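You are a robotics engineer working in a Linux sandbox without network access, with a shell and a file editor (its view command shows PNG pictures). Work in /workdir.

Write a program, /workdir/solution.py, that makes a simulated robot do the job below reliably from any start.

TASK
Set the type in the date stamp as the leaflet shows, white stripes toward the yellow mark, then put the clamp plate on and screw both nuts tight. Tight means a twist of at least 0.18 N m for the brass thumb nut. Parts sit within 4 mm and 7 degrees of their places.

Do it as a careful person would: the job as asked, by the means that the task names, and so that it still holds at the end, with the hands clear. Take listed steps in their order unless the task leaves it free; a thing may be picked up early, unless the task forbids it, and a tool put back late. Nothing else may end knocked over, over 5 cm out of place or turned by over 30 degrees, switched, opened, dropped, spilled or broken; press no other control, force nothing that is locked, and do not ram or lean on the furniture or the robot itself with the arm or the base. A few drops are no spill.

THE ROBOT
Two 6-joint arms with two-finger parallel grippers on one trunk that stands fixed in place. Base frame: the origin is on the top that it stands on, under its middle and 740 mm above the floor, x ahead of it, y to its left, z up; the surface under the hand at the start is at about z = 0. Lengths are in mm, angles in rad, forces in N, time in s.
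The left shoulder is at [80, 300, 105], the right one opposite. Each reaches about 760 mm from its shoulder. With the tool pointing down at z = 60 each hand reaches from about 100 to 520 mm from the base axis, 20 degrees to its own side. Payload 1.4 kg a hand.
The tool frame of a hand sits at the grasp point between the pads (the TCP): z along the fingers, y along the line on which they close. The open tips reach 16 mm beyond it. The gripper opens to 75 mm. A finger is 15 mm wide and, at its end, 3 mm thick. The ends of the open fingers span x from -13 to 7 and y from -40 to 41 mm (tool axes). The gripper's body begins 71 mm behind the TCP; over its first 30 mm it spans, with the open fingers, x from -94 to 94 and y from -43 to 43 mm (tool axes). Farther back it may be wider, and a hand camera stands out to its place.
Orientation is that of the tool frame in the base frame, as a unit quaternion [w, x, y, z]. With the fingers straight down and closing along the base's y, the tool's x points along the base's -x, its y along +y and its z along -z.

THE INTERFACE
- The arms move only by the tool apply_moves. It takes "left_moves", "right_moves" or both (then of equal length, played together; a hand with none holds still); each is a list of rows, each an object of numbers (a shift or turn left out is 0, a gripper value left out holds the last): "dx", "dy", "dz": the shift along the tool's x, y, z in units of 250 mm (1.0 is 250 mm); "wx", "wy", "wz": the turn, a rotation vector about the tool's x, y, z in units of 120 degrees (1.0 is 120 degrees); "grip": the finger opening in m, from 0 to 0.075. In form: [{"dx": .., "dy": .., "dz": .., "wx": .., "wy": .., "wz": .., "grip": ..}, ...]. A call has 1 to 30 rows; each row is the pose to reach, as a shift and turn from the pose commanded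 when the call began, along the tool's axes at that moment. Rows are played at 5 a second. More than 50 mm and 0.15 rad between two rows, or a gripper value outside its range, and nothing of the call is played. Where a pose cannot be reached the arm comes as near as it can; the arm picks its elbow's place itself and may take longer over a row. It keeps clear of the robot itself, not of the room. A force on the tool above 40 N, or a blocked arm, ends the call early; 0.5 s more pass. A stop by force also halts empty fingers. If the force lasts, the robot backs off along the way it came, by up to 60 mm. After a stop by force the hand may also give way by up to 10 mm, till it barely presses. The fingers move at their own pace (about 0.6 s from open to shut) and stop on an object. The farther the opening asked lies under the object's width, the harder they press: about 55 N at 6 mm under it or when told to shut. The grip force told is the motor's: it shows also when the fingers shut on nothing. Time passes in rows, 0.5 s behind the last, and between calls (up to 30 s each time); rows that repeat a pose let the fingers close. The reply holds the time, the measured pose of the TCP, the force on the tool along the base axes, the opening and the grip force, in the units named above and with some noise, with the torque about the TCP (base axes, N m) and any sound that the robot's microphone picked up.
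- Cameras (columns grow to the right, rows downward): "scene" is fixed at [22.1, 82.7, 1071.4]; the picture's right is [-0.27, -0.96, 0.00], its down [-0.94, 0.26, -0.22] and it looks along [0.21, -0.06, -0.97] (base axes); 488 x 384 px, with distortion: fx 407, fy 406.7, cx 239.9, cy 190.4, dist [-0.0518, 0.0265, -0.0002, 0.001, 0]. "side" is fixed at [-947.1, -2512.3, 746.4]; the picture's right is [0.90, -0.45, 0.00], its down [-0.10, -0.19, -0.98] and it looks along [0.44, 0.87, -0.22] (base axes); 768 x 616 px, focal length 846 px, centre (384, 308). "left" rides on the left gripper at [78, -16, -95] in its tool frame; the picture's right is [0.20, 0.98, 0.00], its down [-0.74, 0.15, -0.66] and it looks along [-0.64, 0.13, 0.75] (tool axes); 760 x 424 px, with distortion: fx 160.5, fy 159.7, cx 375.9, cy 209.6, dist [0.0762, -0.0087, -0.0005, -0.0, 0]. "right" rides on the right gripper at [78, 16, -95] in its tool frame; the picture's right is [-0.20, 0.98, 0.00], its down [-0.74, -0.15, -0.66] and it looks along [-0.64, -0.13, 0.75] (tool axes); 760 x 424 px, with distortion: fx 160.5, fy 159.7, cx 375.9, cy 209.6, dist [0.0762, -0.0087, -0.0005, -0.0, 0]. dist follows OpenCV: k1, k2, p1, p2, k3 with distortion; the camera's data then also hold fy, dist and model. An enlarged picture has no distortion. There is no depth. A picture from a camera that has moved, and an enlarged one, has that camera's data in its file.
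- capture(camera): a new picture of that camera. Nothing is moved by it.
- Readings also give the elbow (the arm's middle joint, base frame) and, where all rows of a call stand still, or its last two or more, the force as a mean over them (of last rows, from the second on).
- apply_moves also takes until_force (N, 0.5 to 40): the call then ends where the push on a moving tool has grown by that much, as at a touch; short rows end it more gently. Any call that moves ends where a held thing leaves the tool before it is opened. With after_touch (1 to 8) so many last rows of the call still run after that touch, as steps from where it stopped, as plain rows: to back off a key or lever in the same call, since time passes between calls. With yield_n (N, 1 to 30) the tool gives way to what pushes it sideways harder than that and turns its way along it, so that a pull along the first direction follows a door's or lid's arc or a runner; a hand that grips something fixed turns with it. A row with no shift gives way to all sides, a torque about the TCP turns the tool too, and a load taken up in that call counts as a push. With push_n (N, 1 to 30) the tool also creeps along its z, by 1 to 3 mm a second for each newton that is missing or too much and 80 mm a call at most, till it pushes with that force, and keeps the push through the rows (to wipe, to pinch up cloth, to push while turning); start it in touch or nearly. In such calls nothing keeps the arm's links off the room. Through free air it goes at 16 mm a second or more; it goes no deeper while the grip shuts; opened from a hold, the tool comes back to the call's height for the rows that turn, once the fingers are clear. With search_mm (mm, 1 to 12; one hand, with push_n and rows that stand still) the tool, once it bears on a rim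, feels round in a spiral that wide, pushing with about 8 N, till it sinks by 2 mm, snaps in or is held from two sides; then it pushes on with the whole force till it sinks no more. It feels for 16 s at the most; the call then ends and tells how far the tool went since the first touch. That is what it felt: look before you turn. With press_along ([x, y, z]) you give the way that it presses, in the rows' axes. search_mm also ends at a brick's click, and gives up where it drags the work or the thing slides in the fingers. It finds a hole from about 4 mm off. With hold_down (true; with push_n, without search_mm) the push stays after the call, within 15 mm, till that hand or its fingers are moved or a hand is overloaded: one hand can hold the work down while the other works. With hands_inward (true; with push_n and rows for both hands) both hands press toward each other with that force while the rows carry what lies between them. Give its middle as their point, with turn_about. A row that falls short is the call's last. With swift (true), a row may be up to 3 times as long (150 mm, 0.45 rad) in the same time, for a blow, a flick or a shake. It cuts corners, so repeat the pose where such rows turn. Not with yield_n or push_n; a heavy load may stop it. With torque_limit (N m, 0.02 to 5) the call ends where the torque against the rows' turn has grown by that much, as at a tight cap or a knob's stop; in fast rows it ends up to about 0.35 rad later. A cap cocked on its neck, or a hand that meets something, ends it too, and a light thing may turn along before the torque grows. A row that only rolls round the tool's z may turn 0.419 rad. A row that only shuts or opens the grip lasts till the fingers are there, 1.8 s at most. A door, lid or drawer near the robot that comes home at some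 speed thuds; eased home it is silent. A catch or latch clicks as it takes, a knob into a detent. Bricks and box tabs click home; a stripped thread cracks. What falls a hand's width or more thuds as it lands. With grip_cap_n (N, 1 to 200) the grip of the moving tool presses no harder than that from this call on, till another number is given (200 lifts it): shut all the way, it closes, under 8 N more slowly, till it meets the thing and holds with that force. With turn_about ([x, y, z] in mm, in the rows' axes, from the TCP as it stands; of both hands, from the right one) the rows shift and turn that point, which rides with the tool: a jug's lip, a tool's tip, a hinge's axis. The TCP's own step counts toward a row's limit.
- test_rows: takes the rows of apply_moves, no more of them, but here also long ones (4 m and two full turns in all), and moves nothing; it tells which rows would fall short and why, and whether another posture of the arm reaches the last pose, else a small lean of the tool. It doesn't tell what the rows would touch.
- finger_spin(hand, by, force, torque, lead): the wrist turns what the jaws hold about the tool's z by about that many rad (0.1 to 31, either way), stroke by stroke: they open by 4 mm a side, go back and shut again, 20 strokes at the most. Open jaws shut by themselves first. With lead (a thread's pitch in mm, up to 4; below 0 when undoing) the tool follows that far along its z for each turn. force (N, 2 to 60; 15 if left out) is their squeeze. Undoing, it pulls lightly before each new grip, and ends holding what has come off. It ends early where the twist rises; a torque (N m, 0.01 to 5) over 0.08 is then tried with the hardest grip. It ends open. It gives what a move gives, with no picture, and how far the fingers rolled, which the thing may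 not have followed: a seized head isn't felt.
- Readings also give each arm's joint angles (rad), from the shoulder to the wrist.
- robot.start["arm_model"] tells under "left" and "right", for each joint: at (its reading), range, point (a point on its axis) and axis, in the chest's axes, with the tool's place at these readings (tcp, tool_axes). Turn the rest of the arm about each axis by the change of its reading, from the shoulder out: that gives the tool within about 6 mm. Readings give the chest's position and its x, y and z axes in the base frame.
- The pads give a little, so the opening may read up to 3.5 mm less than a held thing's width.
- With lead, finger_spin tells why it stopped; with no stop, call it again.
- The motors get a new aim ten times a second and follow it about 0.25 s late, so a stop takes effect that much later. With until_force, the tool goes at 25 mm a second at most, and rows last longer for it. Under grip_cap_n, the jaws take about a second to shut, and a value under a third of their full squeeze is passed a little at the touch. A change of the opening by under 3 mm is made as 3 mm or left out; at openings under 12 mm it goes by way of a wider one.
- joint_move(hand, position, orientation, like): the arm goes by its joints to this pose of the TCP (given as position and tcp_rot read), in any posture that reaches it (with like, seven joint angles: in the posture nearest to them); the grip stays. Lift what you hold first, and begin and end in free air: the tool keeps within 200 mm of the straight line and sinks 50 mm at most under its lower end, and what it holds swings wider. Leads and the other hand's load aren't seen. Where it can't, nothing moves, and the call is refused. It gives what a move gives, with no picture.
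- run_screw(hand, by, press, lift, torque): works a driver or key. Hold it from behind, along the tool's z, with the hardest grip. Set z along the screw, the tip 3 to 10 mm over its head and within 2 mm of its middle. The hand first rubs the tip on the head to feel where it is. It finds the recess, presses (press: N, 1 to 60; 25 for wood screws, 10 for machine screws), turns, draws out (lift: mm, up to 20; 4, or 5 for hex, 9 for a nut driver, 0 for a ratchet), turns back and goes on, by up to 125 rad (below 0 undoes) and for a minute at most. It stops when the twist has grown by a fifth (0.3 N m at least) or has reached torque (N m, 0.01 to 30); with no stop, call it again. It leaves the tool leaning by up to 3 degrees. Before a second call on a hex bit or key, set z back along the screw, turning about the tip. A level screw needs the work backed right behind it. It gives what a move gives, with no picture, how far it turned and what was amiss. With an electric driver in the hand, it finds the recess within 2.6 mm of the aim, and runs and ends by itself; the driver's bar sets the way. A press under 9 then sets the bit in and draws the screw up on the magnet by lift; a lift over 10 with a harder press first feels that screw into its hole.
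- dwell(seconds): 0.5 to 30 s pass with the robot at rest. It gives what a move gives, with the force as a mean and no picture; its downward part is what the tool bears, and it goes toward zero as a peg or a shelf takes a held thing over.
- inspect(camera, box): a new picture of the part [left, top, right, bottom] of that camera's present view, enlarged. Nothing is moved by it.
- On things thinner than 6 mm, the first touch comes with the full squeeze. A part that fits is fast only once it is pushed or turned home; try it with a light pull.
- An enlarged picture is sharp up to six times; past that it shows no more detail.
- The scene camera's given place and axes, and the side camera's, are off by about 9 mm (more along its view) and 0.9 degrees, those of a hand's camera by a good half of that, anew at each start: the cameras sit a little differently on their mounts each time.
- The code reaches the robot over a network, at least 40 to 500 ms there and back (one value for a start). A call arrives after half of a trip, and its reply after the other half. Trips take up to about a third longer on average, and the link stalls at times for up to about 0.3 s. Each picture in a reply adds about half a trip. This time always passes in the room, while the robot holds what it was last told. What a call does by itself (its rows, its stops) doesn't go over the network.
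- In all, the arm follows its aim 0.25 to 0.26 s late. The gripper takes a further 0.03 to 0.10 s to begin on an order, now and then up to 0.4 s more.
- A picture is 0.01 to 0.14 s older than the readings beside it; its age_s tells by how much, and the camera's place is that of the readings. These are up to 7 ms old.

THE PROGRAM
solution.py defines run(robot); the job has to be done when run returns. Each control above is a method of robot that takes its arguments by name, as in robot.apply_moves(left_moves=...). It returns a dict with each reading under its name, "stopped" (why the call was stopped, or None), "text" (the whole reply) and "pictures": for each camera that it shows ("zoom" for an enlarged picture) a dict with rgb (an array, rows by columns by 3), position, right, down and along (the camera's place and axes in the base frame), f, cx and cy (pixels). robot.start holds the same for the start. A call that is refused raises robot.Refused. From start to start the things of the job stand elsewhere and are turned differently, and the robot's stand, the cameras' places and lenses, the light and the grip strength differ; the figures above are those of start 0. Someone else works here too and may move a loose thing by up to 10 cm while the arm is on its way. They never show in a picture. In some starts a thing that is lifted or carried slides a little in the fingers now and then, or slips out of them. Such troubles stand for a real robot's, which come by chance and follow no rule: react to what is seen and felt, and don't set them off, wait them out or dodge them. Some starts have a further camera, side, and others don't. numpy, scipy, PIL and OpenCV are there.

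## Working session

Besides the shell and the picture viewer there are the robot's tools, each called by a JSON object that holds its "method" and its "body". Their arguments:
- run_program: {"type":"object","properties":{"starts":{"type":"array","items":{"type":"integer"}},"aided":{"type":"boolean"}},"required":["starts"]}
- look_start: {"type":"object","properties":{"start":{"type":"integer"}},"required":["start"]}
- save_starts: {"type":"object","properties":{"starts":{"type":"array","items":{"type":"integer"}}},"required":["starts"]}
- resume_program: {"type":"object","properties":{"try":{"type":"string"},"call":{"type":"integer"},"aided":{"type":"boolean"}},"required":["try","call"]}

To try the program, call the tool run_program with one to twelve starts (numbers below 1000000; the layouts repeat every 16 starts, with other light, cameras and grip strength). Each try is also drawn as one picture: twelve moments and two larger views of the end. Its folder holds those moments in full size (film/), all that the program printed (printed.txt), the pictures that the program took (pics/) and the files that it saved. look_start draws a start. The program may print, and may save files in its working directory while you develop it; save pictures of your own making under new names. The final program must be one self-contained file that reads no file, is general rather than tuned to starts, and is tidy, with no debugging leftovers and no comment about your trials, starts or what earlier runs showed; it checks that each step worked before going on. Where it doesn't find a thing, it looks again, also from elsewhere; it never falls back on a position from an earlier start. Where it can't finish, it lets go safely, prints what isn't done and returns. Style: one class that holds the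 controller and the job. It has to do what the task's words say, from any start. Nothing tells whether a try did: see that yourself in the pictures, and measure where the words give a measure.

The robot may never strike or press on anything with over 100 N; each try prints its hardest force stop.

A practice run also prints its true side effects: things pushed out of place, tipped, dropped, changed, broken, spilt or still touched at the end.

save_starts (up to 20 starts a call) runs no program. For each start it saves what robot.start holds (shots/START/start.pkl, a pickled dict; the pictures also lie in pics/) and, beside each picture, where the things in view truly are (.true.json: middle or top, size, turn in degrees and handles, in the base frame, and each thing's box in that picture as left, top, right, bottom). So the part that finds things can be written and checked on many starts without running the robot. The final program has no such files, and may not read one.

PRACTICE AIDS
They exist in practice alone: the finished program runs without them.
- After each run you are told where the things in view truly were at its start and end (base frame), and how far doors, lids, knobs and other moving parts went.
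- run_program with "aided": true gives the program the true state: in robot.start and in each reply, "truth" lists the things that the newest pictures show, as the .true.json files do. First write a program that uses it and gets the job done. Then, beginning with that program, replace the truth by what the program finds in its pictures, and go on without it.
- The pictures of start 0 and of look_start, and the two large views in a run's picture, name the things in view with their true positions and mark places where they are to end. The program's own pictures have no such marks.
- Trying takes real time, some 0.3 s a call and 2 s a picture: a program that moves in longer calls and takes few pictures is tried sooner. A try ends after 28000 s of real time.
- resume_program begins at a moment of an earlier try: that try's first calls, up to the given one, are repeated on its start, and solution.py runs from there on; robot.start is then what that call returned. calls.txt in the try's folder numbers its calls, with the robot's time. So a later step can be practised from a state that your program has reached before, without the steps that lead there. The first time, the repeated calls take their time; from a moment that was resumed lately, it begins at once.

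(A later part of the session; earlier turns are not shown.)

```bash
cd /workdir; sed -n 278,366p src/b_see.py
```

```text
    def edge_scores(self, view, outline, reach):
        """Along each outline point's normal: how clear an edge is at each pixel, and its exact place."""
        steps = np.arange(-reach - 3, reach + 4)
        normal = outline.normal[:, None, None]
        grid = (outline.pixel[:, None, None] + normal * steps[:, None, None]
                + normal[..., ::-1] * [1, -1] * np.array([[-2], [0], [2]]))
        profile = self.sample(view.rgb, grid).mean(2)
        drop = (profile[:, :-4] + profile[:, 1:-3] - profile[:, 3:-1] - profile[:, 4:]) / (2 * view.level)
        inside = tints(profile[:, :-6], view.level)
        strength = np.zeros(drop.shape[:2])
        allowed = np.ones((len(drop), 2 * reach + 1), bool)
        for kind, (mix, clear) in EDGE_KINDS.items():
            rows = outline.kind == kind
            strength[rows] = drop[rows] @ mix / clear
            if kind == "rim":
                strength[rows] = np.hypot(strength[rows], drop[rows] @ (-0.9, 0, 1.1) / 0.05)
            if kind in inside:
                allowed[rows] = inside[kind][rows]
        before, here, after = strength[:, :-2], strength[:, 1:-1], strength[:, 2:]
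        peak = allowed & (here >= before) & (here > after) & (here > 0.35)
        exact = steps[3:-3] + 0.5 * (before - after) / np.minimum(before - 2 * here + after, -1e-9)
        return np.where(peak, here / (here + 0.7), 0).astype(np.float32), np.where(peak, exact, 0)

    def rough_fit(self, part, view, seen, spread):
        """Search the likely poses for the one whose outline meets most edges."""
        outline = self.outline(part, view, seen)
        if len(outline.pixel) < 12:
            return seen
        wander = np.sqrt(((outline.slope @ spread) * outline.slope).sum(1).mean())
        reach = int(np.clip(4 * wander + 4, 8, 110))
        scores = self.edge_scores(view, outline, reach)[0]
        weight = 60 * outline.weight / outline.weight.sum()
        mean, cover, firmness = np.zeros(6), 1.5 * spread, inv(spread)
        for blur in np.geomspace(max(wander / 2.5, 1.5), 1.2, 8):
            table = np.minimum(cv2.GaussianBlur(scores, (0, 1), blur) * 2.5 * blur, 0.8)
            steps = mean + self.random.normal(size=(700, 6)) @ np.linalg.cholesky(cover).T
            columns = np.clip(np.rint(steps @ outline.slope.T).astype(int) + reach, 0, 2 * reach)
            merit = table[np.arange(len(table)), columns] @ weight - (steps @ firmness * steps).sum(1) / 4
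            best = steps[np.argsort(-merit)[:30]]
            mean, cover = best[:10].mean(0), 1.3 * np.cov(best.T) + 0.05 * cover
        return moved(seen, mean)

    def fit(self, part, view, expected, spread):
        """Fit a part's outline to a picture, near the pose expected; None if it doesn't show."""
        spread = spread + np.diag(np.repeat([0.3, 0.003], 3) ** 2)
        seen, firmness = self.rough_fit(part, view, expected, spread), inv(spread)
        for tolerance in (4, 2.5, 1.5, 1):
            outline = self.outline(part, view, seen)
            if outline.weight.sum() < 8:
                return None
            scores, places = self.edge_scores(view, outline, 12)
            width = tolerance * np.hypot(0.7, 0.2 * outline.scale)
            best = (scores / (1 + (places / width[:, None] / 1.5) ** 4)).argmax(1)
            score, miss = (table[np.arange(len(best)), best] for table in (scores, places))
            trust = (score > 0) * outline.weight / (0.3 ** 2 + (0.15 * outline.scale) ** 2)
            trust *= min(1, 20 / outline.weight.sum())
            step = np.zeros(6)
            for _ in range(3):
                error = miss - outline.slope @ step
                weighted = outline.slope.T * trust / (1 + (error / width) ** 2) ** 2
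                information = weighted @ outline.slope
                step = np.linalg.solve(information + firmness,
                                       weighted @ miss - firmness @ between(expected, seen))
            seen = moved(seen, step)
        error = miss - outline.slope @ step
        offset = between(expected, seen)
        return Record(seen=seen, information=information, pull=weighted @ error, share=outline.share,
                      support=np.average((score > 0) & (abs(error) < 1.5 * width), weights=outline.weight),
                      surprise=offset @ firmness @ offset, outline=outline)

    @staticmethod
    def convincing(fit):
        return fit is not None and fit.support > 0.62 and fit.share > 0.12 and fit.surprise < 30

    def track(self, part, view):
        """Refine a part's pose from a picture; tells whether it is where it was thought to be."""
        seen, _, spread = self.expectation(part, view.camera)
        fit = self.fit(part, view, seen, spread)
        if not self.convincing(fit):
            return False
        self.absorb(part, view.camera, fit)
        self.read_mark(part, view)
        return True

    def read_mark(self, part, view):
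        """See on which long side the stripe or yellow mark is, and count that side as -y."""
        mark, place = part.shape.mark, self.where(part)
        if mark is None:
            return
```

```bash
cd /workdir; cat src/c_move.py
```

```text
    # ---------------------------------------------------------------------- keeping clear

    def room(self, centres, radii, spare=()):
        """How far groups of spheres stay from the fixtures and the parts, beyond the margins."""
        obstacles = list(self.fixtures.values())
        for part in self.parts:
            if part.known and part not in spare and part.parent not in self.arms:
                to_part = inv(self.where(part))
                obstacles += [(planes @ to_part, 2.0) for planes in part.shape.solids]
        points = np.c_[centres.reshape(-1, 3), np.ones(centres.size // 3)].T.astype(np.float32)
        room = np.min([(planes.astype(np.float32) @ points).max(0) - margin
                       for planes, margin in obstacles], 0)
        return (room.reshape(centres.shape[:-1]) - radii).min(-1)

    @staticmethod
    def apart(centres, radii, other_centres, other_radii):
        distances = norm(centres[..., :, None, :] - other_centres[..., None, :, :], axis=-1)
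        return (distances - radii[:, None] - other_radii).min((-1, -2))

    def partner(self, arm):
        return self.arms[arm is self.arms[0]]

    def clearance(self, arm, postures, gap, spare=(), loaded=True, alone=False):
        """The room round an arm and its load; `alone` supposes the other arm to make way."""
        centres, radii = self.spheres(arm, postures, gap)
        upper_arm = (centres[..., -7:, :], radii[-7:])
        large = np.flatnonzero(radii[:-13] > 10)
        room = self.apart(centres[..., large, :], radii[large], *upper_arm)
        centres, radii = centres[..., :-2, :], radii[:-2]
        if loaded and arm.held is not None:
            points = carry(arm_frames(arm.base, postures)[-1] @ arm.held.local, arm.held.shape.point[::6])
            room = np.minimum(room, self.apart(points, np.full(points.shape[-2], 4), *upper_arm))
            centres = np.concatenate([centres, points], -2)
            radii = np.r_[radii, np.ones(points.shape[-2])]
        other = self.partner(arm)
        others, other_radii = self.spheres(other, self.posture(other), other.gap)
        large = np.flatnonzero(other_radii > 10)[-2 if alone else 0:]
        room = np.minimum(room, self.apart(centres, radii, others[large], other_radii[large]) - 12)
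        floor = 0 if all(part.known for part in self.parts) else 35
        room = np.minimum(room, (centres[..., 2] - radii).min(-1) - floor)
        return np.minimum(room, self.room(centres, radii, spare))

    @staticmethod
    def leeway(arm, postures):
        """How far postures are from the joints' limits; negative where there is no posture."""
        readings = postures - arm.offset
        return np.nan_to_num(np.minimum(readings - arm.lowest, arm.highest - readings).min(-1), nan=-1)

    @staticmethod
    def subdivide(arm, postures, shift, turn):
        """Postures along a path that is straight in the joints, in steps no larger than given."""
        result = [postures[0]]
        for first, second in zip(postures, postures[1:]):
            tools = arm_frames(arm.base, np.linspace(first, second, 17))[-1]
            shifts = norm(np.diff(tools[:, :3, 3], axis=0), axis=1) / shift
            turns = norm(np.diff(tools[:, :3, :3], axis=0), axis=(1, 2)) / 2 ** 0.5 / turn
            way = np.r_[0, np.cumsum(np.maximum(shifts, turns) + 1e-6)]
            shares = np.interp(np.linspace(0, way[-1], int(way[-1]) + 2)[1:], way, np.linspace(0, 1, 17))
            result += list(first + shares[:, None] * (second - first))
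        return np.array(result)

    def route(self, arm, goal, gap):
        """Postures that lead to the goal with room to spare; None if no way is found."""
        start = self.posture(arm)
        ends = self.clearance(arm, np.array([start, goal]), gap)
        places = arm_frames(arm.base, np.array([start, goal]))[-1][:, :3, 3]

        def raised(posture, place, height):
            reach = norm((place - arm.base[:3, 3])[:2])
            return posture - height * np.array([0, 0.5 / reach, 0.5 / 280, -0.3 / 280, 0, 0])

        heights = [(0, 0), (0, 30), (30, 0), (30, 30), (60, 60), (100, 100)]
        for trial in range(250):
            rise, fall = heights[trial] if trial < len(heights) else self.random.uniform(0, 120, 2)
            path = [start, raised(start, places[0], rise), raised(goal, places[1], fall), goal]
            if trial >= len(heights):
                scatter = self.random.normal(size=6) * (0.3, 0.3, 0.3, 0.2, 0.2, 0.6) * min(trial / 60, 2)
                path.insert(2, (path[1] + path[2]) / 2 + scatter)
            path = np.array([path[0], *(b for a, b in zip(path, path[1:]) if norm(b - a) > 1e-6)])
            if len(path) > 2 and self.leeway(arm, path[1:-1]).min() < 0.03:
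                continue
            postures = self.subdivide(arm, path, 12, 0.08)
            tools = arm_frames(arm.base, postures)[-1][:, :3, 3]
            needed = (ends[:, None] + 0.15 * norm(tools - places[:, None], axis=2)).min(0)
            if (self.clearance(arm, postures, gap) > np.minimum(needed, 14) - 2).all():
                return path[1:]
        return None

    # ----------------------------------------------------------------------------- moving

    def call(self, control, **arguments):
        """Use a control of the robot and take in its readings."""
        try:
            reply = getattr(self.robot, control)(**arguments)
        except self.robot.Refused as refusal:
            raise RuntimeError(f"{control} was refused: {refusal}") from refusal
        for arm in self.arms:
            self.read(arm, reply)
        return reply

    def play(self, arm, commands, gap=None, **options):
        """Command these joint readings, one a row; raises if the arm is stopped on the way."""
        for first in range(0, len(commands), 22):
            tools = arm_frames(arm.base, np.array([arm.command, *commands[first:first + 22]]))[-1]
            steps = np.array([between(tools[0], tool) for tool in tools[1:]])
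            steps /= np.repeat([250, np.radians(120)], 3)
            rows = [dict(zip(("dx", "dy", "dz", "wx", "wy", "wz"), step)) for step in steps.tolist()]
            if gap is not None:
                rows[0]["grip"] = min(float(gap), 75) / 1000
            reply = self.call("apply_moves", **{arm.name + "_moves": rows}, **options)
            arm.command = commands[first + len(rows) - 1]
            if reply["stopped"] or abs(arm.reading - arm.command).max() > 0.09 or "out of reach" in reply["text"]:
                arm.command, arm.astray = arm.reading, True
                raise RuntimeError(f"the {arm.name} arm stopped short ({reply['stopped']})")

    def follow(self, arm, postures, gap=None, pace=38, free=True):
        """Move through true postures. Each joint's command leads by what friction holds it back."""
        path = np.array([arm.reading, *(np.array(postures) - arm.offset - arm.drift)])
        extreme = turning = arm.reading
        commands = [arm.command]
        for aim in self.subdivide(arm, path, pace, 0.125)[1:]:
            ahead = (aim - extreme) * (2 * arm.rising - 1)
            turns = ahead < -0.003
            arm.rising = arm.rising ^ turns
            turning = np.where(turns, extreme, turning)
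            extreme = np.where(turns | (ahead > 0), aim, extreme)
            commands.append(aim - arm.lag[arm.rising, range(6)])
        self.play(arm, self.subdivide(arm, commands, 47, 0.142)[1:], gap)
        if free:
            surprise = np.where(abs(aim - turning) > 0.006, arm.reading - aim, 0)
            arm.lag += 0.35 * surprise
            arm.lag[arm.rising, range(6)] += 0.35 * surprise

    def reach(self, arm, tool):
        posture = arm_joints(arm.base, tool)
        if self.leeway(arm, posture).min() < 0.004:
            raise RuntimeError(f"a pose is out of the {arm.name} arm's reach")
        return posture

    def glide(self, arm, target, gap=None, pace=10, free=True):
        """Move the tool along a straight line."""
        here = self.where(arm)
        step = between(here, target)
        count = int(max(norm(step[:3]) / pace, norm(step[3:]) / 0.1)) + 1
        tools = np.array([moved(here, step * k / count) for k in range(1, count + 1)])
        self.follow(arm, self.reach(arm, tools), gap, 1.2 * pace, free)

    def grip(self, arm, gap):
        self.play(arm, [arm.command], gap)

    def regain(self, arm):
        """After a stop the commanded pose isn't known; a move by the joints sets it anew."""
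        if arm.astray:
            tool = arm_frames(arm.base, arm.reading)[-1]
            self.call("joint_move", hand=arm.name, position=tool[:3, 3].tolist(), like=list(arm.angles),
                      orientation=np.roll(Rotation.from_matrix(tool[:3, :3]).as_quat(), 1).tolist())
            arm.command, arm.astray = arm_joints(arm.base, tool), False

    def travel(self, arm, goal, gap=None):
        """Go to a posture, round all that is in the way; the other arm makes way if it has to."""
        self.regain(arm)
        width = max(arm.gap, gap or 0)
        if self.clearance(arm, goal, width) < min(self.clearance(arm, goal, width, alone=True), 25):
            self.park(self.partner(arm), away_from=[goal])
        path = self.route(arm, goal, width)
        if path is None:
            self.park(self.partner(arm), away_from=self.subdivide(arm, [self.posture(arm), goal], 80, 1))
            path = self.route(arm, goal, width)
        if path is None:
            raise RuntimeError(f"no way is free for the {arm.name} arm")
        if len(path):
            self.follow(arm, [*np.repeat(path[:-1], 2, 0), path[-1]], gap)

    def park(self, arm, swing=0.0, away_from=()):
        """Fold an arm up, swung about that far inward, and clear of these postures of the other."""
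        self.regain(arm)
        other = self.partner(arm)
        swings = np.linspace(-1.5, 1.5, 21)
        postures = FOLDED + np.outer(swings, np.eye(6)[0])
        merit = np.minimum(self.clearance(arm, postures, 75), 20) * 5 - 15 * abs(swings + arm.side * swing)
        for posture in away_from:
            distance = self.apart(*self.spheres(arm, postures, 75), *self.spheres(other, posture, 75))
            merit += np.minimum(distance, 70) / len(away_from)
        for goal in postures[np.argsort(-merit)[:4]]:
            if norm(goal - self.posture(arm)) < 0.1:
                return
            path = self.route(arm, goal, arm.gap)
            if path is not None:
                self.follow(arm, [*np.repeat(path[:-1], 2, 0), path[-1]])
                return

    # --------------------------------------------------------------------------- planning

    def grasp_costs(self, arm, part, places, grasps, seating=False):
        """What it costs to have each grasp on a part at each place, and at which of its twins."""
        twins = part.shape.twins
        tools = (places[:, None] @ twins)[:, :, None] @ np.array([grasp.tool for grasp in grasps])
        away = tools.copy()
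        away[..., :3, 3] += 42 * (Z if seating else -tools[..., :3, 2])
        postures = arm_joints(arm.base, np.array([tools, away]))
        slack = 0.02 if part.parent is arm else 0
        leeway = self.leeway(arm, postures).min(0) + slack
        tilt = np.arccos(np.clip(-tools[..., 2, 2], -1, 1))
        costs = np.full(tilt.shape, np.inf)
        widths = np.array([grasp.width for grasp in grasps])
        for width in set(widths):
            fit = (leeway > 0.04) & (tilt < 1.1) & (widths == width)
            if fit.any():
                gap = min(width + (8 if seating else 14), 75)
                room = self.clearance(arm, postures[:, fit], gap, [part], False, True).min(0) + 100 * slack
                costs[fit] = np.where(room > 0, 0.4 * np.exp(-room / 4) + 0.2 * (width > widths[0]), np.inf)
        costs += (8 if seating else 0.8) * tilt ** 2 + 0.4 * np.exp(-np.maximum(leeway, 0) / 0.12)
        for name, failure in part.failures:
            near = norm((tools - failure)[..., :3, :] * (60, 60, 60, 1), axis=(-1, -2)) < 15
            costs += 0.7 * near * (name == arm.name)
        return costs.min(1), costs.argmin(1)

    def relay_places(self, part):
        """Poses on free stretches of the table where a part can be set down to be taken anew."""
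        shape = part.shape
        spots = box(np.arange(-60, 640, 30), np.arange(-560, 560, 30), [15])
        spots = spots[(np.c_[spots, np.ones(len(spots))] @ self.table.T).max(1) < -25]
        merit = np.minimum(self.room(spots[:, None], np.zeros(1), [part]), shape.radius + 40)
        for arm in self.arms:
            merit -= 0.08 * np.maximum(abs(norm((spots - arm.base[:3, 3])[:, :2], axis=1) - 320) - 80, 0)
        merit -= 0.03 * norm(spots - self.where(part)[:3, 3], axis=1)
        upright = part.parent is not None or self.where(part)[2, 2] > -0.5
        turns = spins(1 if part in self.nuts else 12)[:, None] @ np.array(shape.rests[:1 if upright else None])
        places = []
        for _ in range(9):
            spot = spots[merit.argmax()]
            merit[norm(spots - spot, axis=1) < 80] = -np.inf
            places += list(pose(spot * (1, 1, 0)) @ turns.reshape(-1, 4, 4))
        points = carry(np.array(places), shape.point[::4])
        inside = (points @ self.table[:, :3].T + self.table[:, 3]).max((1, 2)) < 0
        return np.array(places)[inside & (self.room(points, np.zeros(points.shape[1]), [part]) > 10)]

    def free_seats(self, part):
        """The poses on the holder that a part may take."""
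        return [seat for seat in part.places
                if not any(other is not part and other.parent is self.holder and other.known
                           and other.shape.colour == part.shape.colour
                           and norm((other.local - seat)[:3, 3]) < 8 for other in self.parts)]

    def twisted(self, part, angle):
        place = self.where(part)
        centre = carry(place, [part.shape.centre])[0]
        return pose(centre, angle * Z) @ pose(-centre) @ place

    def plan(self, part):
        """The next move toward a part's seat: an arm and a grasp or, once it is held, where it goes."""
        seats = self.free_seats(part)
        goals = self.where(self.holder) @ np.array(seats)
        grasps = part.shape.grasps
        holding = part.parent in self.arms
        # A block that stands free turns with the closing pads, so it may be taken a little askew.
        twists = np.array([0, -0.2, 0.2, -0.4, 0.4] if part in self.blocks and part.parent is None else [0])
        for relays in (False, True):
            places = self.relay_places(part) if relays else goals[:0]

            def table(arm, grasps):
                return [np.vstack(pair) for pair in zip(self.grasp_costs(arm, part, goals, grasps, True),
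                                                        self.grasp_costs(arm, part, places, grasps))]

            costs = np.hstack([table(arm, grasps)[0] for arm in self.arms])
            value = np.r_[np.zeros(len(goals)), np.full(len(places), np.inf)]
            for _ in range(4):
                onward = (costs + value[:, None]).min(0) + 1
                value[len(goals):] = (costs + onward).min(1)[len(goals):]
            if holding:
                own, twins = table(part.parent, [Record(tool=inv(part.local), width=part.parent.gap)])
                total, twins = own[:, 0] + value + 1, twins[:, 0]
            else:
                starts = np.array([self.twisted(part, twist) for twist in twists])
                own, twins = np.concatenate([self.grasp_costs(arm, part, starts, grasps)
                                             for arm in self.arms], -1)
                total, twins = (own + onward + 4 * abs(twists)[:, None]).ravel(), twins.ravel()
            best = total.argmin()
            if total[best] < (np.inf if relays else 2.4):
                twin = part.shape.twins[int(twins[best])]
                if holding:
                    return Record(seated=best < len(goals), place=[*seats, *places][best] @ twin)
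                grasp = grasps[best % len(grasps)]
                twist, arm = divmod(best // len(grasps), 2)
                return Record(arm=self.arms[arm], width=grasp.width,
                              tool=inv(self.where(part)) @ starts[twist] @ twin @ grasp.tool)
        return None

    def viewpoint(self, arms, parts, weights):
        """An arm and a posture from which its camera sees many of the parts, and their marks."""
        places = np.array([self.where(part) for part in parts])
        targets = np.array([carry(place, [part.shape.centre])[0] for place, part in zip(places, parts)])
        best = Record(merit=-np.inf)
        for arm in arms:
            postures = self.random.uniform((-1.7, -0.7, -0.9, 0, -0.5, -1.9), (1.7, 1.1, 1.0, 1.5, 0.5, 1.9), (9000, 6))
            tools = arm_frames(arm.base, postures)[-1]
            keep = (abs(tools[:, 2, 3] - 150) < 55) & (tools[:, 2, 2] < -0.75) & (self.leeway(arm, postures) > 0.06)
            postures, tools = postures[keep], tools[keep]
            cameras = tools @ self.cameras[arm.name].local
            seen = carry(inv(cameras), targets)
            distance = norm(seen, axis=2)
            across, down = np.moveaxis(seen[..., :2] / np.maximum(seen[..., 2:], 1), -1, 0)
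            visible = (abs(across) < 1.2) & (down > -0.85) & (down < -0.25) & (distance < 420)
            eyes = np.moveaxis(carry(inv(places), cameras[:, :3, 3]), 0, 1)
            worth = np.where([part.shape.mark is not None for part in parts],
                             np.clip(abs(eyes[..., 1]) / distance ** 2 * 800 - 0.8, 0.1, 1), 0.5)
            merit = (visible * worth) @ weights - 0.15 * norm(postures - self.posture(arm), axis=1)
            for k in np.argsort(-merit)[:60]:
                if merit[k] > best.merit and self.clearance(arm, postures[k], 75, alone=True) > 25:
                    best = Record(merit=merit[k], arm=arm, posture=postures[k],
                                  parts=[parts[i] for i in np.argsort(-worth[k] * weights) if visible[k, i]])
        if best.merit == -np.inf:
            raise RuntimeError("there is no place to look from")
        return best
```

```bash
cd /workdir; cat src/d_job.py; cat src/z_debug.py; cat build.py rep.py
```

```text
    # --------------------------------------------------------------------------- surveying

    def missing(self):
        return [part for part in self.parts if not part.known]

    def search(self):
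        """Look for the missing parts from above and from the hands, moving the arms between looks."""
        swings = [None, (0, 0), (1.1, -0.5), (-0.5, 1.1)]
        for attempt in range(16):
            if attempt < len(swings) or attempt % 4 == 0:
                choice = swings[attempt] if attempt < len(swings) else self.random.uniform(-0.8, 1.3, 2)
                for arm, swing in zip(self.arms, () if choice is None else choice):
                    self.park(arm, swing)
                names = ["scene"] + [arm.name for arm in self.arms] * (attempt > 1)
            else:
                arm = self.arms[attempt % 2]
                spots = arm.base[:3, 3] * (1, 1, 0) + self.random.uniform((0, -350, 0), (550, 350, 0), (12, 3))
                probes = [Record(parent=None, local=pose(spot), shape=self.nuts[0].shape) for spot in spots]
                self.travel(arm, self.viewpoint([arm], probes, np.ones(len(probes))).posture)
                names = [arm.name]
            for name in names:
                self.discover(name)
                if not self.missing():
                    return
        raise RuntimeError("not found: " + ", ".join(part.name for part in self.missing()))

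    def unread(self, parts):
        """The parts of which it isn't known yet which way their mark faces."""
        return [part for part in parts if part.shape.mark and part.facing < 1 + (part is self.holder)]

    def visit(self, arms, parts, gap=None, count=4):
        """Look at some parts from the side with a hand's camera, the unread ones above all."""
        unread = self.unread(parts)
        stand = self.viewpoint(arms, parts, np.array([1 if part in unread else 0.25 for part in parts]))
        self.travel(stand.arm, stand.posture, gap)
        chosen = [part for k, part in enumerate(stand.parts) if part in unread or k < count]
        for part in sorted(chosen, key=lambda part: part.shape.radius > 50):
            self.look(stand.arm.name, part)
        return stand.arm

    def survey(self):
        """Find everything, and learn the errors of cameras and joints by looking from several sides."""
        if self.find_leaflet(self.photo("scene")) < 0.68:
            for arm in self.arms:
                self.regain(arm)
                self.follow(arm, [FOLDED - 0.8 * arm.side * np.eye(6)[0]])
            self.find_leaflet(self.photo("scene"))
        self.map_room()
        self.search()
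        self.map_room()
        for arm in self.arms:
            gaps = [75, 20]
            for _ in range(5):
                if gaps:
                    self.visit([arm], self.loose(), gaps[0])
                    gaps = gaps[self.find_fingertips(arm):]
            self.park(arm)
        self.map_room()

    def locate(self, part):
        """Make sure that it is known where all parts are, and how this one and the holder face."""
        for attempt in range(7):
            if self.missing():
                self.search()
            unread = self.unread([part, self.holder])
            if not unread:
                return
            self.visit(self.arms, self.unread(self.loose()) if attempt == 0 else unread, count=0)
            if attempt % 3 == 2:
                for lost in self.unread([part, self.holder]):
                    lost.known = False
        raise RuntimeError(f"can't tell which way the {unread[0].name} faces")

    # --------------------------------------------------------------------------- handling

    def pick(self, part, grasp):
        """Take a part with the planned grasp, after a last look at it, and lift it."""
        arm, gap = grasp.arm, min(grasp.width + 16, 75)
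        back = pose(-42 * Z)
        if self.where(self.partner(arm))[2, 3] < 130:
            self.park(self.partner(arm))
        for _ in range(3):
            self.travel(arm, self.reach(arm, self.where(part) @ grasp.tool @ back), gap)
            if not self.look(arm.name, part):
                part.known = False
                raise RuntimeError(f"the {part.name} isn't where it was")
            if self.unread([part]):
                raise RuntimeError(f"the {part.name} has been moved")
            offset = between(self.where(arm), self.where(part) @ grasp.tool @ back)
            if norm(offset[3:]) > 0.5 or norm(offset[:3]) > 25:
                raise RuntimeError(f"the {part.name} has been moved")
            if norm(offset[:2]) < 6 and norm(offset[3:]) < 0.1:
                break
        target = self.where(part) @ grasp.tool
        part.failures.append((arm.name, target))
        if self.clearance(arm, self.reach(arm, target), gap - 2, [part]) < -2:
            raise RuntimeError(f"there is no room to take the {part.name}")
        self.glide(arm, target @ pose(-9 * Z), pace=14)
        self.glide(arm, target, pace=5)
        self.grip(arm, 0)
        if not -4.5 < arm.gap - grasp.width < 2.5:
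            self.grip(arm, gap)
            self.loosen(part, (4, 4, 0, 0, 0, 0.2))
            raise RuntimeError(f"the {part.name} wasn't gripped as planned")
        self.take_hold(arm, part)
        self.glide(arm, pose(6 * Z) @ target @ pose(-2 * Z), pace=5, free=False)
        self.glide(arm, pose(4 * Z) @ target @ pose(-38 * Z), pace=16)
        self.check_hold(arm)
        part.failures.pop()

    def take_hold(self, arm, part):
        """The pads centre what they grip and turn it square to the closing line."""
        local = inv(self.where(arm)) @ self.where(part)
        closing = local[1, :3]
        axis = unit(closing * (1, 1, 0)) if part in self.nuts else np.rint(closing)
        centre = carry(local, [part.shape.centre])[0] * (1, 0, 1)
        local = pose(centre) @ pose(turn=np.cross(local[:3, :3] @ axis, Y)) @ pose(-local[:3, 3]) @ local
        self.attach(part, arm, self.where(arm) @ local @ pose(-part.shape.centre), (1.5, 0.5, 1.5, 0.01, 0.03, 0.01))
        arm.held, arm.width = part, arm.gap

    def check_hold(self, arm):
        """See how the part sits in the fingers now: it may have slid."""
        part = arm.held
        if arm.gap > arm.width - 4:
            view = self.close_up(arm.name, part)
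            for slide in (0.5, 4):
                self.loosen(part, slide * np.array([1, 0.1, 1, 0.003, 0.03, 0.003]))
                if self.track(part, view):
                    return view
        raise RuntimeError(f"the {part.name} isn't in the fingers as it should be")

    def release(self, arm, parent, place, deviations, gap):
        self.grip(arm, gap)
        self.attach(arm.held, parent, place, deviations)
        arm.held = None

    def set_down(self, arm, place):
        """Put the held part on the table."""
        part = arm.held
        self.travel(arm, self.reach(arm, pose(4 * Z) @ place @ inv(part.local) @ pose(-38 * Z)))
        self.check_hold(arm)
        target = place @ inv(part.local)
        self.glide(arm, pose(3 * Z) @ target @ pose(-5 * Z), pace=14)
        self.glide(arm, pose(-0.7 * Z) @ target, pace=4, free=False)
        self.release(arm, None, place, (2, 2, 0.4, 0.004, 0.004, 0.04), arm.width + 16)
        self.glide(arm, target @ pose(-42 * Z), pace=14)

    def look_at_holder(self, arm):
        self.loosen(self.holder, (0.3, 0.3, 0, 0, 0, 0.002))
        if not self.look(arm.name, self.holder):
            self.holder.known = False
            raise RuntimeError("the holder isn't where it was")

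    def approach(self, arm, back, hover, end):
        """Come to a hover from `back` so that each joint already runs as it will on the way to `end`."""
        back, hover, end = self.reach(arm, np.array([back, hover, end]))
        way = np.sign(np.where(abs(end - hover) > 0.003, end - hover, hover - back))
        wound = hover - way * np.maximum(way * (hover - back), 0.009)
        self.follow(arm, [wound, wound])
        self.follow(arm, [hover], pace=7)

    def miss(self, part, seat):
        """How a part lies off its seat: shift and turn along the holder's axes."""
        offset = between(self.where(self.holder) @ seat, self.where(part))
        return np.r_[seat[:3, :3] @ offset[:3], seat[:3, :3] @ offset[3:]]

    def insert_block(self, arm, seat):
        """Line a block up over its slot, and lower it."""
        part = arm.held
        outward = np.sign(seat[0, 3] - self.blocks[0].places[0][0, 3])

        def tool(x, z):
            return self.where(self.holder) @ pose((x * outward, 0, z)) @ seat @ inv(part.local)

        self.travel(arm, self.reach(arm, tool(4, 42)))
        self.look_at_holder(arm)
        self.check_hold(arm)
        depth = HOLDER_TOP - SLOT_FLOOR
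        for _ in range(6):
            self.approach(arm, tool(5, 36), tool(0.3, depth + 3), tool(0.3, 0))
            self.look_at_holder(arm)
            self.check_hold(arm)
            miss = self.miss(part, seat)
            if abs(miss[0]) < 1.2 and abs(miss[1]) < 0.7 and abs(miss[5]) < 0.03:
                self.glide(arm, tool(0.3, depth - 5), pace=3, free=False)
                if self.miss(part, seat)[2] < depth - 2.5:
                    self.glide(arm, tool(0.3, -1), pace=3, free=False)
                    if self.miss(part, seat)[2] < 3:
                        break
            self.glide(arm, tool(1.5, depth + 8), pace=8, free=False)
        else:
            raise RuntimeError(f"the {part.name} doesn't go into its slot")
        self.release(arm, self.holder, self.where(self.holder) @ seat, (1, 0.5, 1, 0.03, 0.03, 0.02), arm.width + 10)
        self.glide(arm, pose(42 * Z) @ self.where(arm), pace=12)
        self.look_at_holder(arm)
        self.look(arm.name, part)

    def seated(self, part):
        if not part.known or part.parent is not self.holder:
            return False
        misses = [self.miss(part, seat @ twin) for seat in part.places for twin in part.shape.twins]
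        return any(norm(miss[:3]) < 3.3 and norm(miss[3:5 if part in self.nuts else 6]) < 0.1 for miss in misses)

    def recover(self, arm):
        """After a mishap: get clear, and find out whether the hand still holds its part."""
        if arm.held is not None and arm.gap < arm.width - 4:
            arm.held.known, arm.held.parent, arm.held = False, None, None
        tool = self.where(arm)
        if tool[2, 3] < 85:
            for back in (pose((85 - tool[2, 3]) * Z) @ tool, tool @ pose(-40 * Z)):
                if self.leeway(arm, arm_joints(arm.base, back)) > 0.02:
                    self.glide(arm, back, pace=12, free=False)
                    break
        self.regain(arm)

    def install(self, part):
        """Bring a part to its seat on the holder, whatever it takes."""
        troubles = 0
        for _ in range(20):
            try:
                if troubles:
                    for arm in self.arms:
                        self.recover(arm)
                if self.seated(part):
                    return
                self.locate(part)
                move = self.plan(part)
                if move is None:
                    raise RuntimeError(f"no way to handle the {part.name} was found")
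                if part.parent not in self.arms:
                    self.pick(part, move)
                elif not move.seated:
                    self.set_down(part.parent, move.place)
                else:
                    self.insert_block(part.parent, move.place)
            except RuntimeError as trouble:
                print(f"Trouble: {trouble}.")
                troubles += 1
                if troubles > 8:
                    break
        raise RuntimeError(f"the {part.name} isn't in its place")

    def run(self):
        self.survey()
        for block in self.blocks:
            self.install(block)


def run(robot):
    DateStampJob(robot).run()


# ======================= DEBUG TAIL (not part of the final program) =======================
import pickle as _pk, time as _time, os as _os, traceback as _tb
np.set_printoptions(precision=2, suppress=True, linewidth=200)
_TR = []


class _Rec:
    def __init__(s, robot):
        s._r, s.start, s.Refused, s.log, s.t = robot, robot.start, robot.Refused, [], 0

    def __getattr__(s, name):
        def f(**kw):
            try:
                r = getattr(s._r, name)(**kw)
            except s._r.Refused as e:
                s.log.append((name, kw, {'refused': str(e)})); _say('REFUSED', name, e); raise
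            s.log.append((name, kw, {k: (v if k != 'pictures' else {n: {a: b for a, b in p.items() if a != 'rgb'} for n, p in v.items()}) for k, v in r.items()}))
            s.t = r.get('t', s.t)
            extra = [l for l in r['text'].split('\n') if not l.startswith(('left_', 'right_', 'chest', 't:', 'left joints', 'right joints')) and 'of its own' not in l]
            if extra or r['stopped']: _say('  REPLY', name, r['stopped'], extra)
            return r
        return f


def _say(*a):
    r = _STATE.get('rec')
    line = ('%4d p%-3d %6.1f ' % (len(r.log), sum(e[0] == 'inspect' for e in r.log), r.t) if r else '') + ' '.join(str(x) for x in a)
    with open('trace.txt', 'a') as f: f.write(line + '\n')


_STATE = {}


def _p6(M):
    return np.r_[M[:3, 3], np.degrees(Rotation.from_matrix(M[:3, :3]).as_rotvec())].round(1)


def _instrument():
    C = DateStampJob
    def wrap(name, after=None, before=None):
        orig = getattr(C, name)
        def f(self, *a, **k):
            if before: before(self, *a, **k)
            r = orig(self, *a, **k)
            if after: after(self, r, *a, **k)
            return r
        setattr(C, name, f)
    def after_fit(self, fit, part, view, expected, spread):
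        n = sum(e[0] == 'inspect' for e in self.robot.log)
        if fit is None:
            _say('    fit', part.name, view.name, None); return
        d = between(expected, fit.seen)
        _say('    fit', part.name, view.name, 'sup %.2f share %.2f surp %.1f' % (fit.support, fit.share, fit.surprise), np.r_[d[:3], np.degrees(d[3:])].round(1))
        _STATE.setdefault('fits', []).append((n, part.name, fit.outline.pixel.astype(np.float32), self.convincing(fit)))
    wrap('fit', after_fit)
    wrap('identify', lambda s, r, v, b, c: _say('   identify', c, b.spot.round(), r and r.name, r and _p6(s.where(r)), r and r.facing))
    wrap('look', lambda s, r, n, p: _say('   look', n, p.name, r, _p6(p.local), 'facing', p.facing))
    wrap('plan', lambda s, r, p: _say(' plan', p.name, r and ({'seated': r.seated, 'place': _p6(r.place)} if hasattr(r, 'place') else (r.arm.name, _p6(r.tool), r.width))))
    wrap('follow', lambda s, r, arm, ps, *a, **k: _say('    follow', arm.name, _p6(s.where(arm))[:3], 'err', (s.where(arm) - arm_frames(arm.base, ps[-1])[-1])[:3, 3].round(1), 'mrad', (1e3 * (s.posture(arm) - ps[-1])).round(), arm.rising, 'gap', arm.gap, 'F', s.robot.log[-1][2].get(arm.name + '_contact_force')))
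    wrap('grip', lambda s, r, arm, g: _say('    grip', arm.name, g, arm.gap))
    wrap('miss', lambda s, r, p, seat: norm(r[3:]) < 0.2 and _say('   miss', p.name, np.r_[r[:3], np.degrees(r[3:])].round(2)))
    wrap('check_hold', lambda s, r, arm: _say('   hold', _p6(inv(arm.held.local))))
    wrap('find_leaflet', lambda s, r, v: _say(' leaflet', r, _p6(s.where(s.cameras['scene']) @ s.leaflet.seen)))
    for name in [n for n in ('search', 'visit', 'pick', 'set_down', 'insert_block', 'recover', 'park', 'discover', 'fit_plate', 'start_nut', 'tighten', 'drag', 'check_type') if hasattr(C, n)]:
        wrap(name, before=lambda s, *a, _n=name, **k: _say(' >', _n, *[getattr(x, 'name', x) for x in a if isinstance(x, (str, float, int)) or hasattr(x, 'name')]))
    def checkpoint(self, part):
        n = len(self.robot.log) + _STATE.get('base', 0)
        _say('INSTALL', part.name, 'call', n, 'offsets', [np.degrees(a.offset).round(1) for a in self.arms])
        _pk.dump({k: v for k, v in vars(self).items() if k != 'robot'}, open('ck_%d.pkl' % n, 'wb'))
    wrap('install', before=checkpoint)


def run(robot):
    global print
    import builtins
    def print(*a):
        _say('PRINT', *a); builtins.print(*a)
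    rec = _STATE['rec'] = _Rec(robot)
    _instrument()
    t0 = _time.time()
    try:
        if _RESUME:
            job = DateStampJob.__new__(DateStampJob); vars(job).update(_pk.load(open(_RESUME, 'rb'))); job.robot = rec
            _STATE['base'] = int(_RESUME.split('_')[-1].split('.')[0])
            for p in job.parts:
                p.shape = (block_shape(p.shape.colour, BLOCK_LENGTHS[p.name.split()[1]]) if 'block' in p.name else nut_shape() if 'nut' in p.name else plate_shape() if 'plate' in p.name else holder_shape())
            fresh = _Rec(robot); fresh.start = _pk.load(open('/workdir/shots/0/start.pkl', 'rb'))
            for p, q in zip(job.parts, DateStampJob(fresh).parts): p.places = q.places
            job.survey = lambda: None
        else:
            job = DateStampJob(rec)
        _HOOK(job)
    except Exception:
        _say(_tb.format_exc()); print(_tb.format_exc()[-600:])
    finally:
        _say('END', [(p.name, p.known, getattr(p.parent, 'name', None), _p6(job.where(p))) for p in job.parts])
        _pk.dump((rec.log, _STATE.get('fits')), open('log.pkl', 'wb'))
        builtins.print('sim %.0f s, wall %.0f s, %d calls' % (rec.t, _time.time() - t0, len(rec.log)))
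import sys,glob
# python3 build.py [final | debug [resume.pkl] [hook.py]]
src=''.join(open(f).read() for f in sorted(glob.glob('/workdir/src/[a-y]_*.py')))
if sys.argv[1:2]!=['final']:
    res=[a for a in sys.argv[1:] if a.endswith('.pkl')]; hook=[a for a in sys.argv[1:] if a.endswith('.py')]
    src+=open('/workdir/src/z_debug.py').read()+'\n\n_RESUME = %r\n'%('/workdir/'+res[0] if res else None)
    src+=open(hook[0]).read() if hook else 'def _HOOK(job): job.run()\n'
compile(src,'solution.py','exec'); open('/workdir/solution.py','w').write(src); print(len(src.split('\n')),'lines')
def edit(f):
    f='/workdir/src/'+f
    def rep(a,b,n=1):
        s=open(f).read(); assert s.count(a)>=1,('missing',a); assert n==0 or s.count(a)==n,('count',s.count(a),a); open(f,'w').write(s.replace(a,b))
    def span(a,b,new):
        s=open(f).read(); i=s.index(a); k=s.index(b,i) if b else len(s); open(f,'w').write(s[:i]+new+s[k:])
    rep.span=span
    return rep
A,B,C,D,Zz=map(edit,('a_math.py','b_see.py','c_move.py','d_job.py','z_debug.py'))
```

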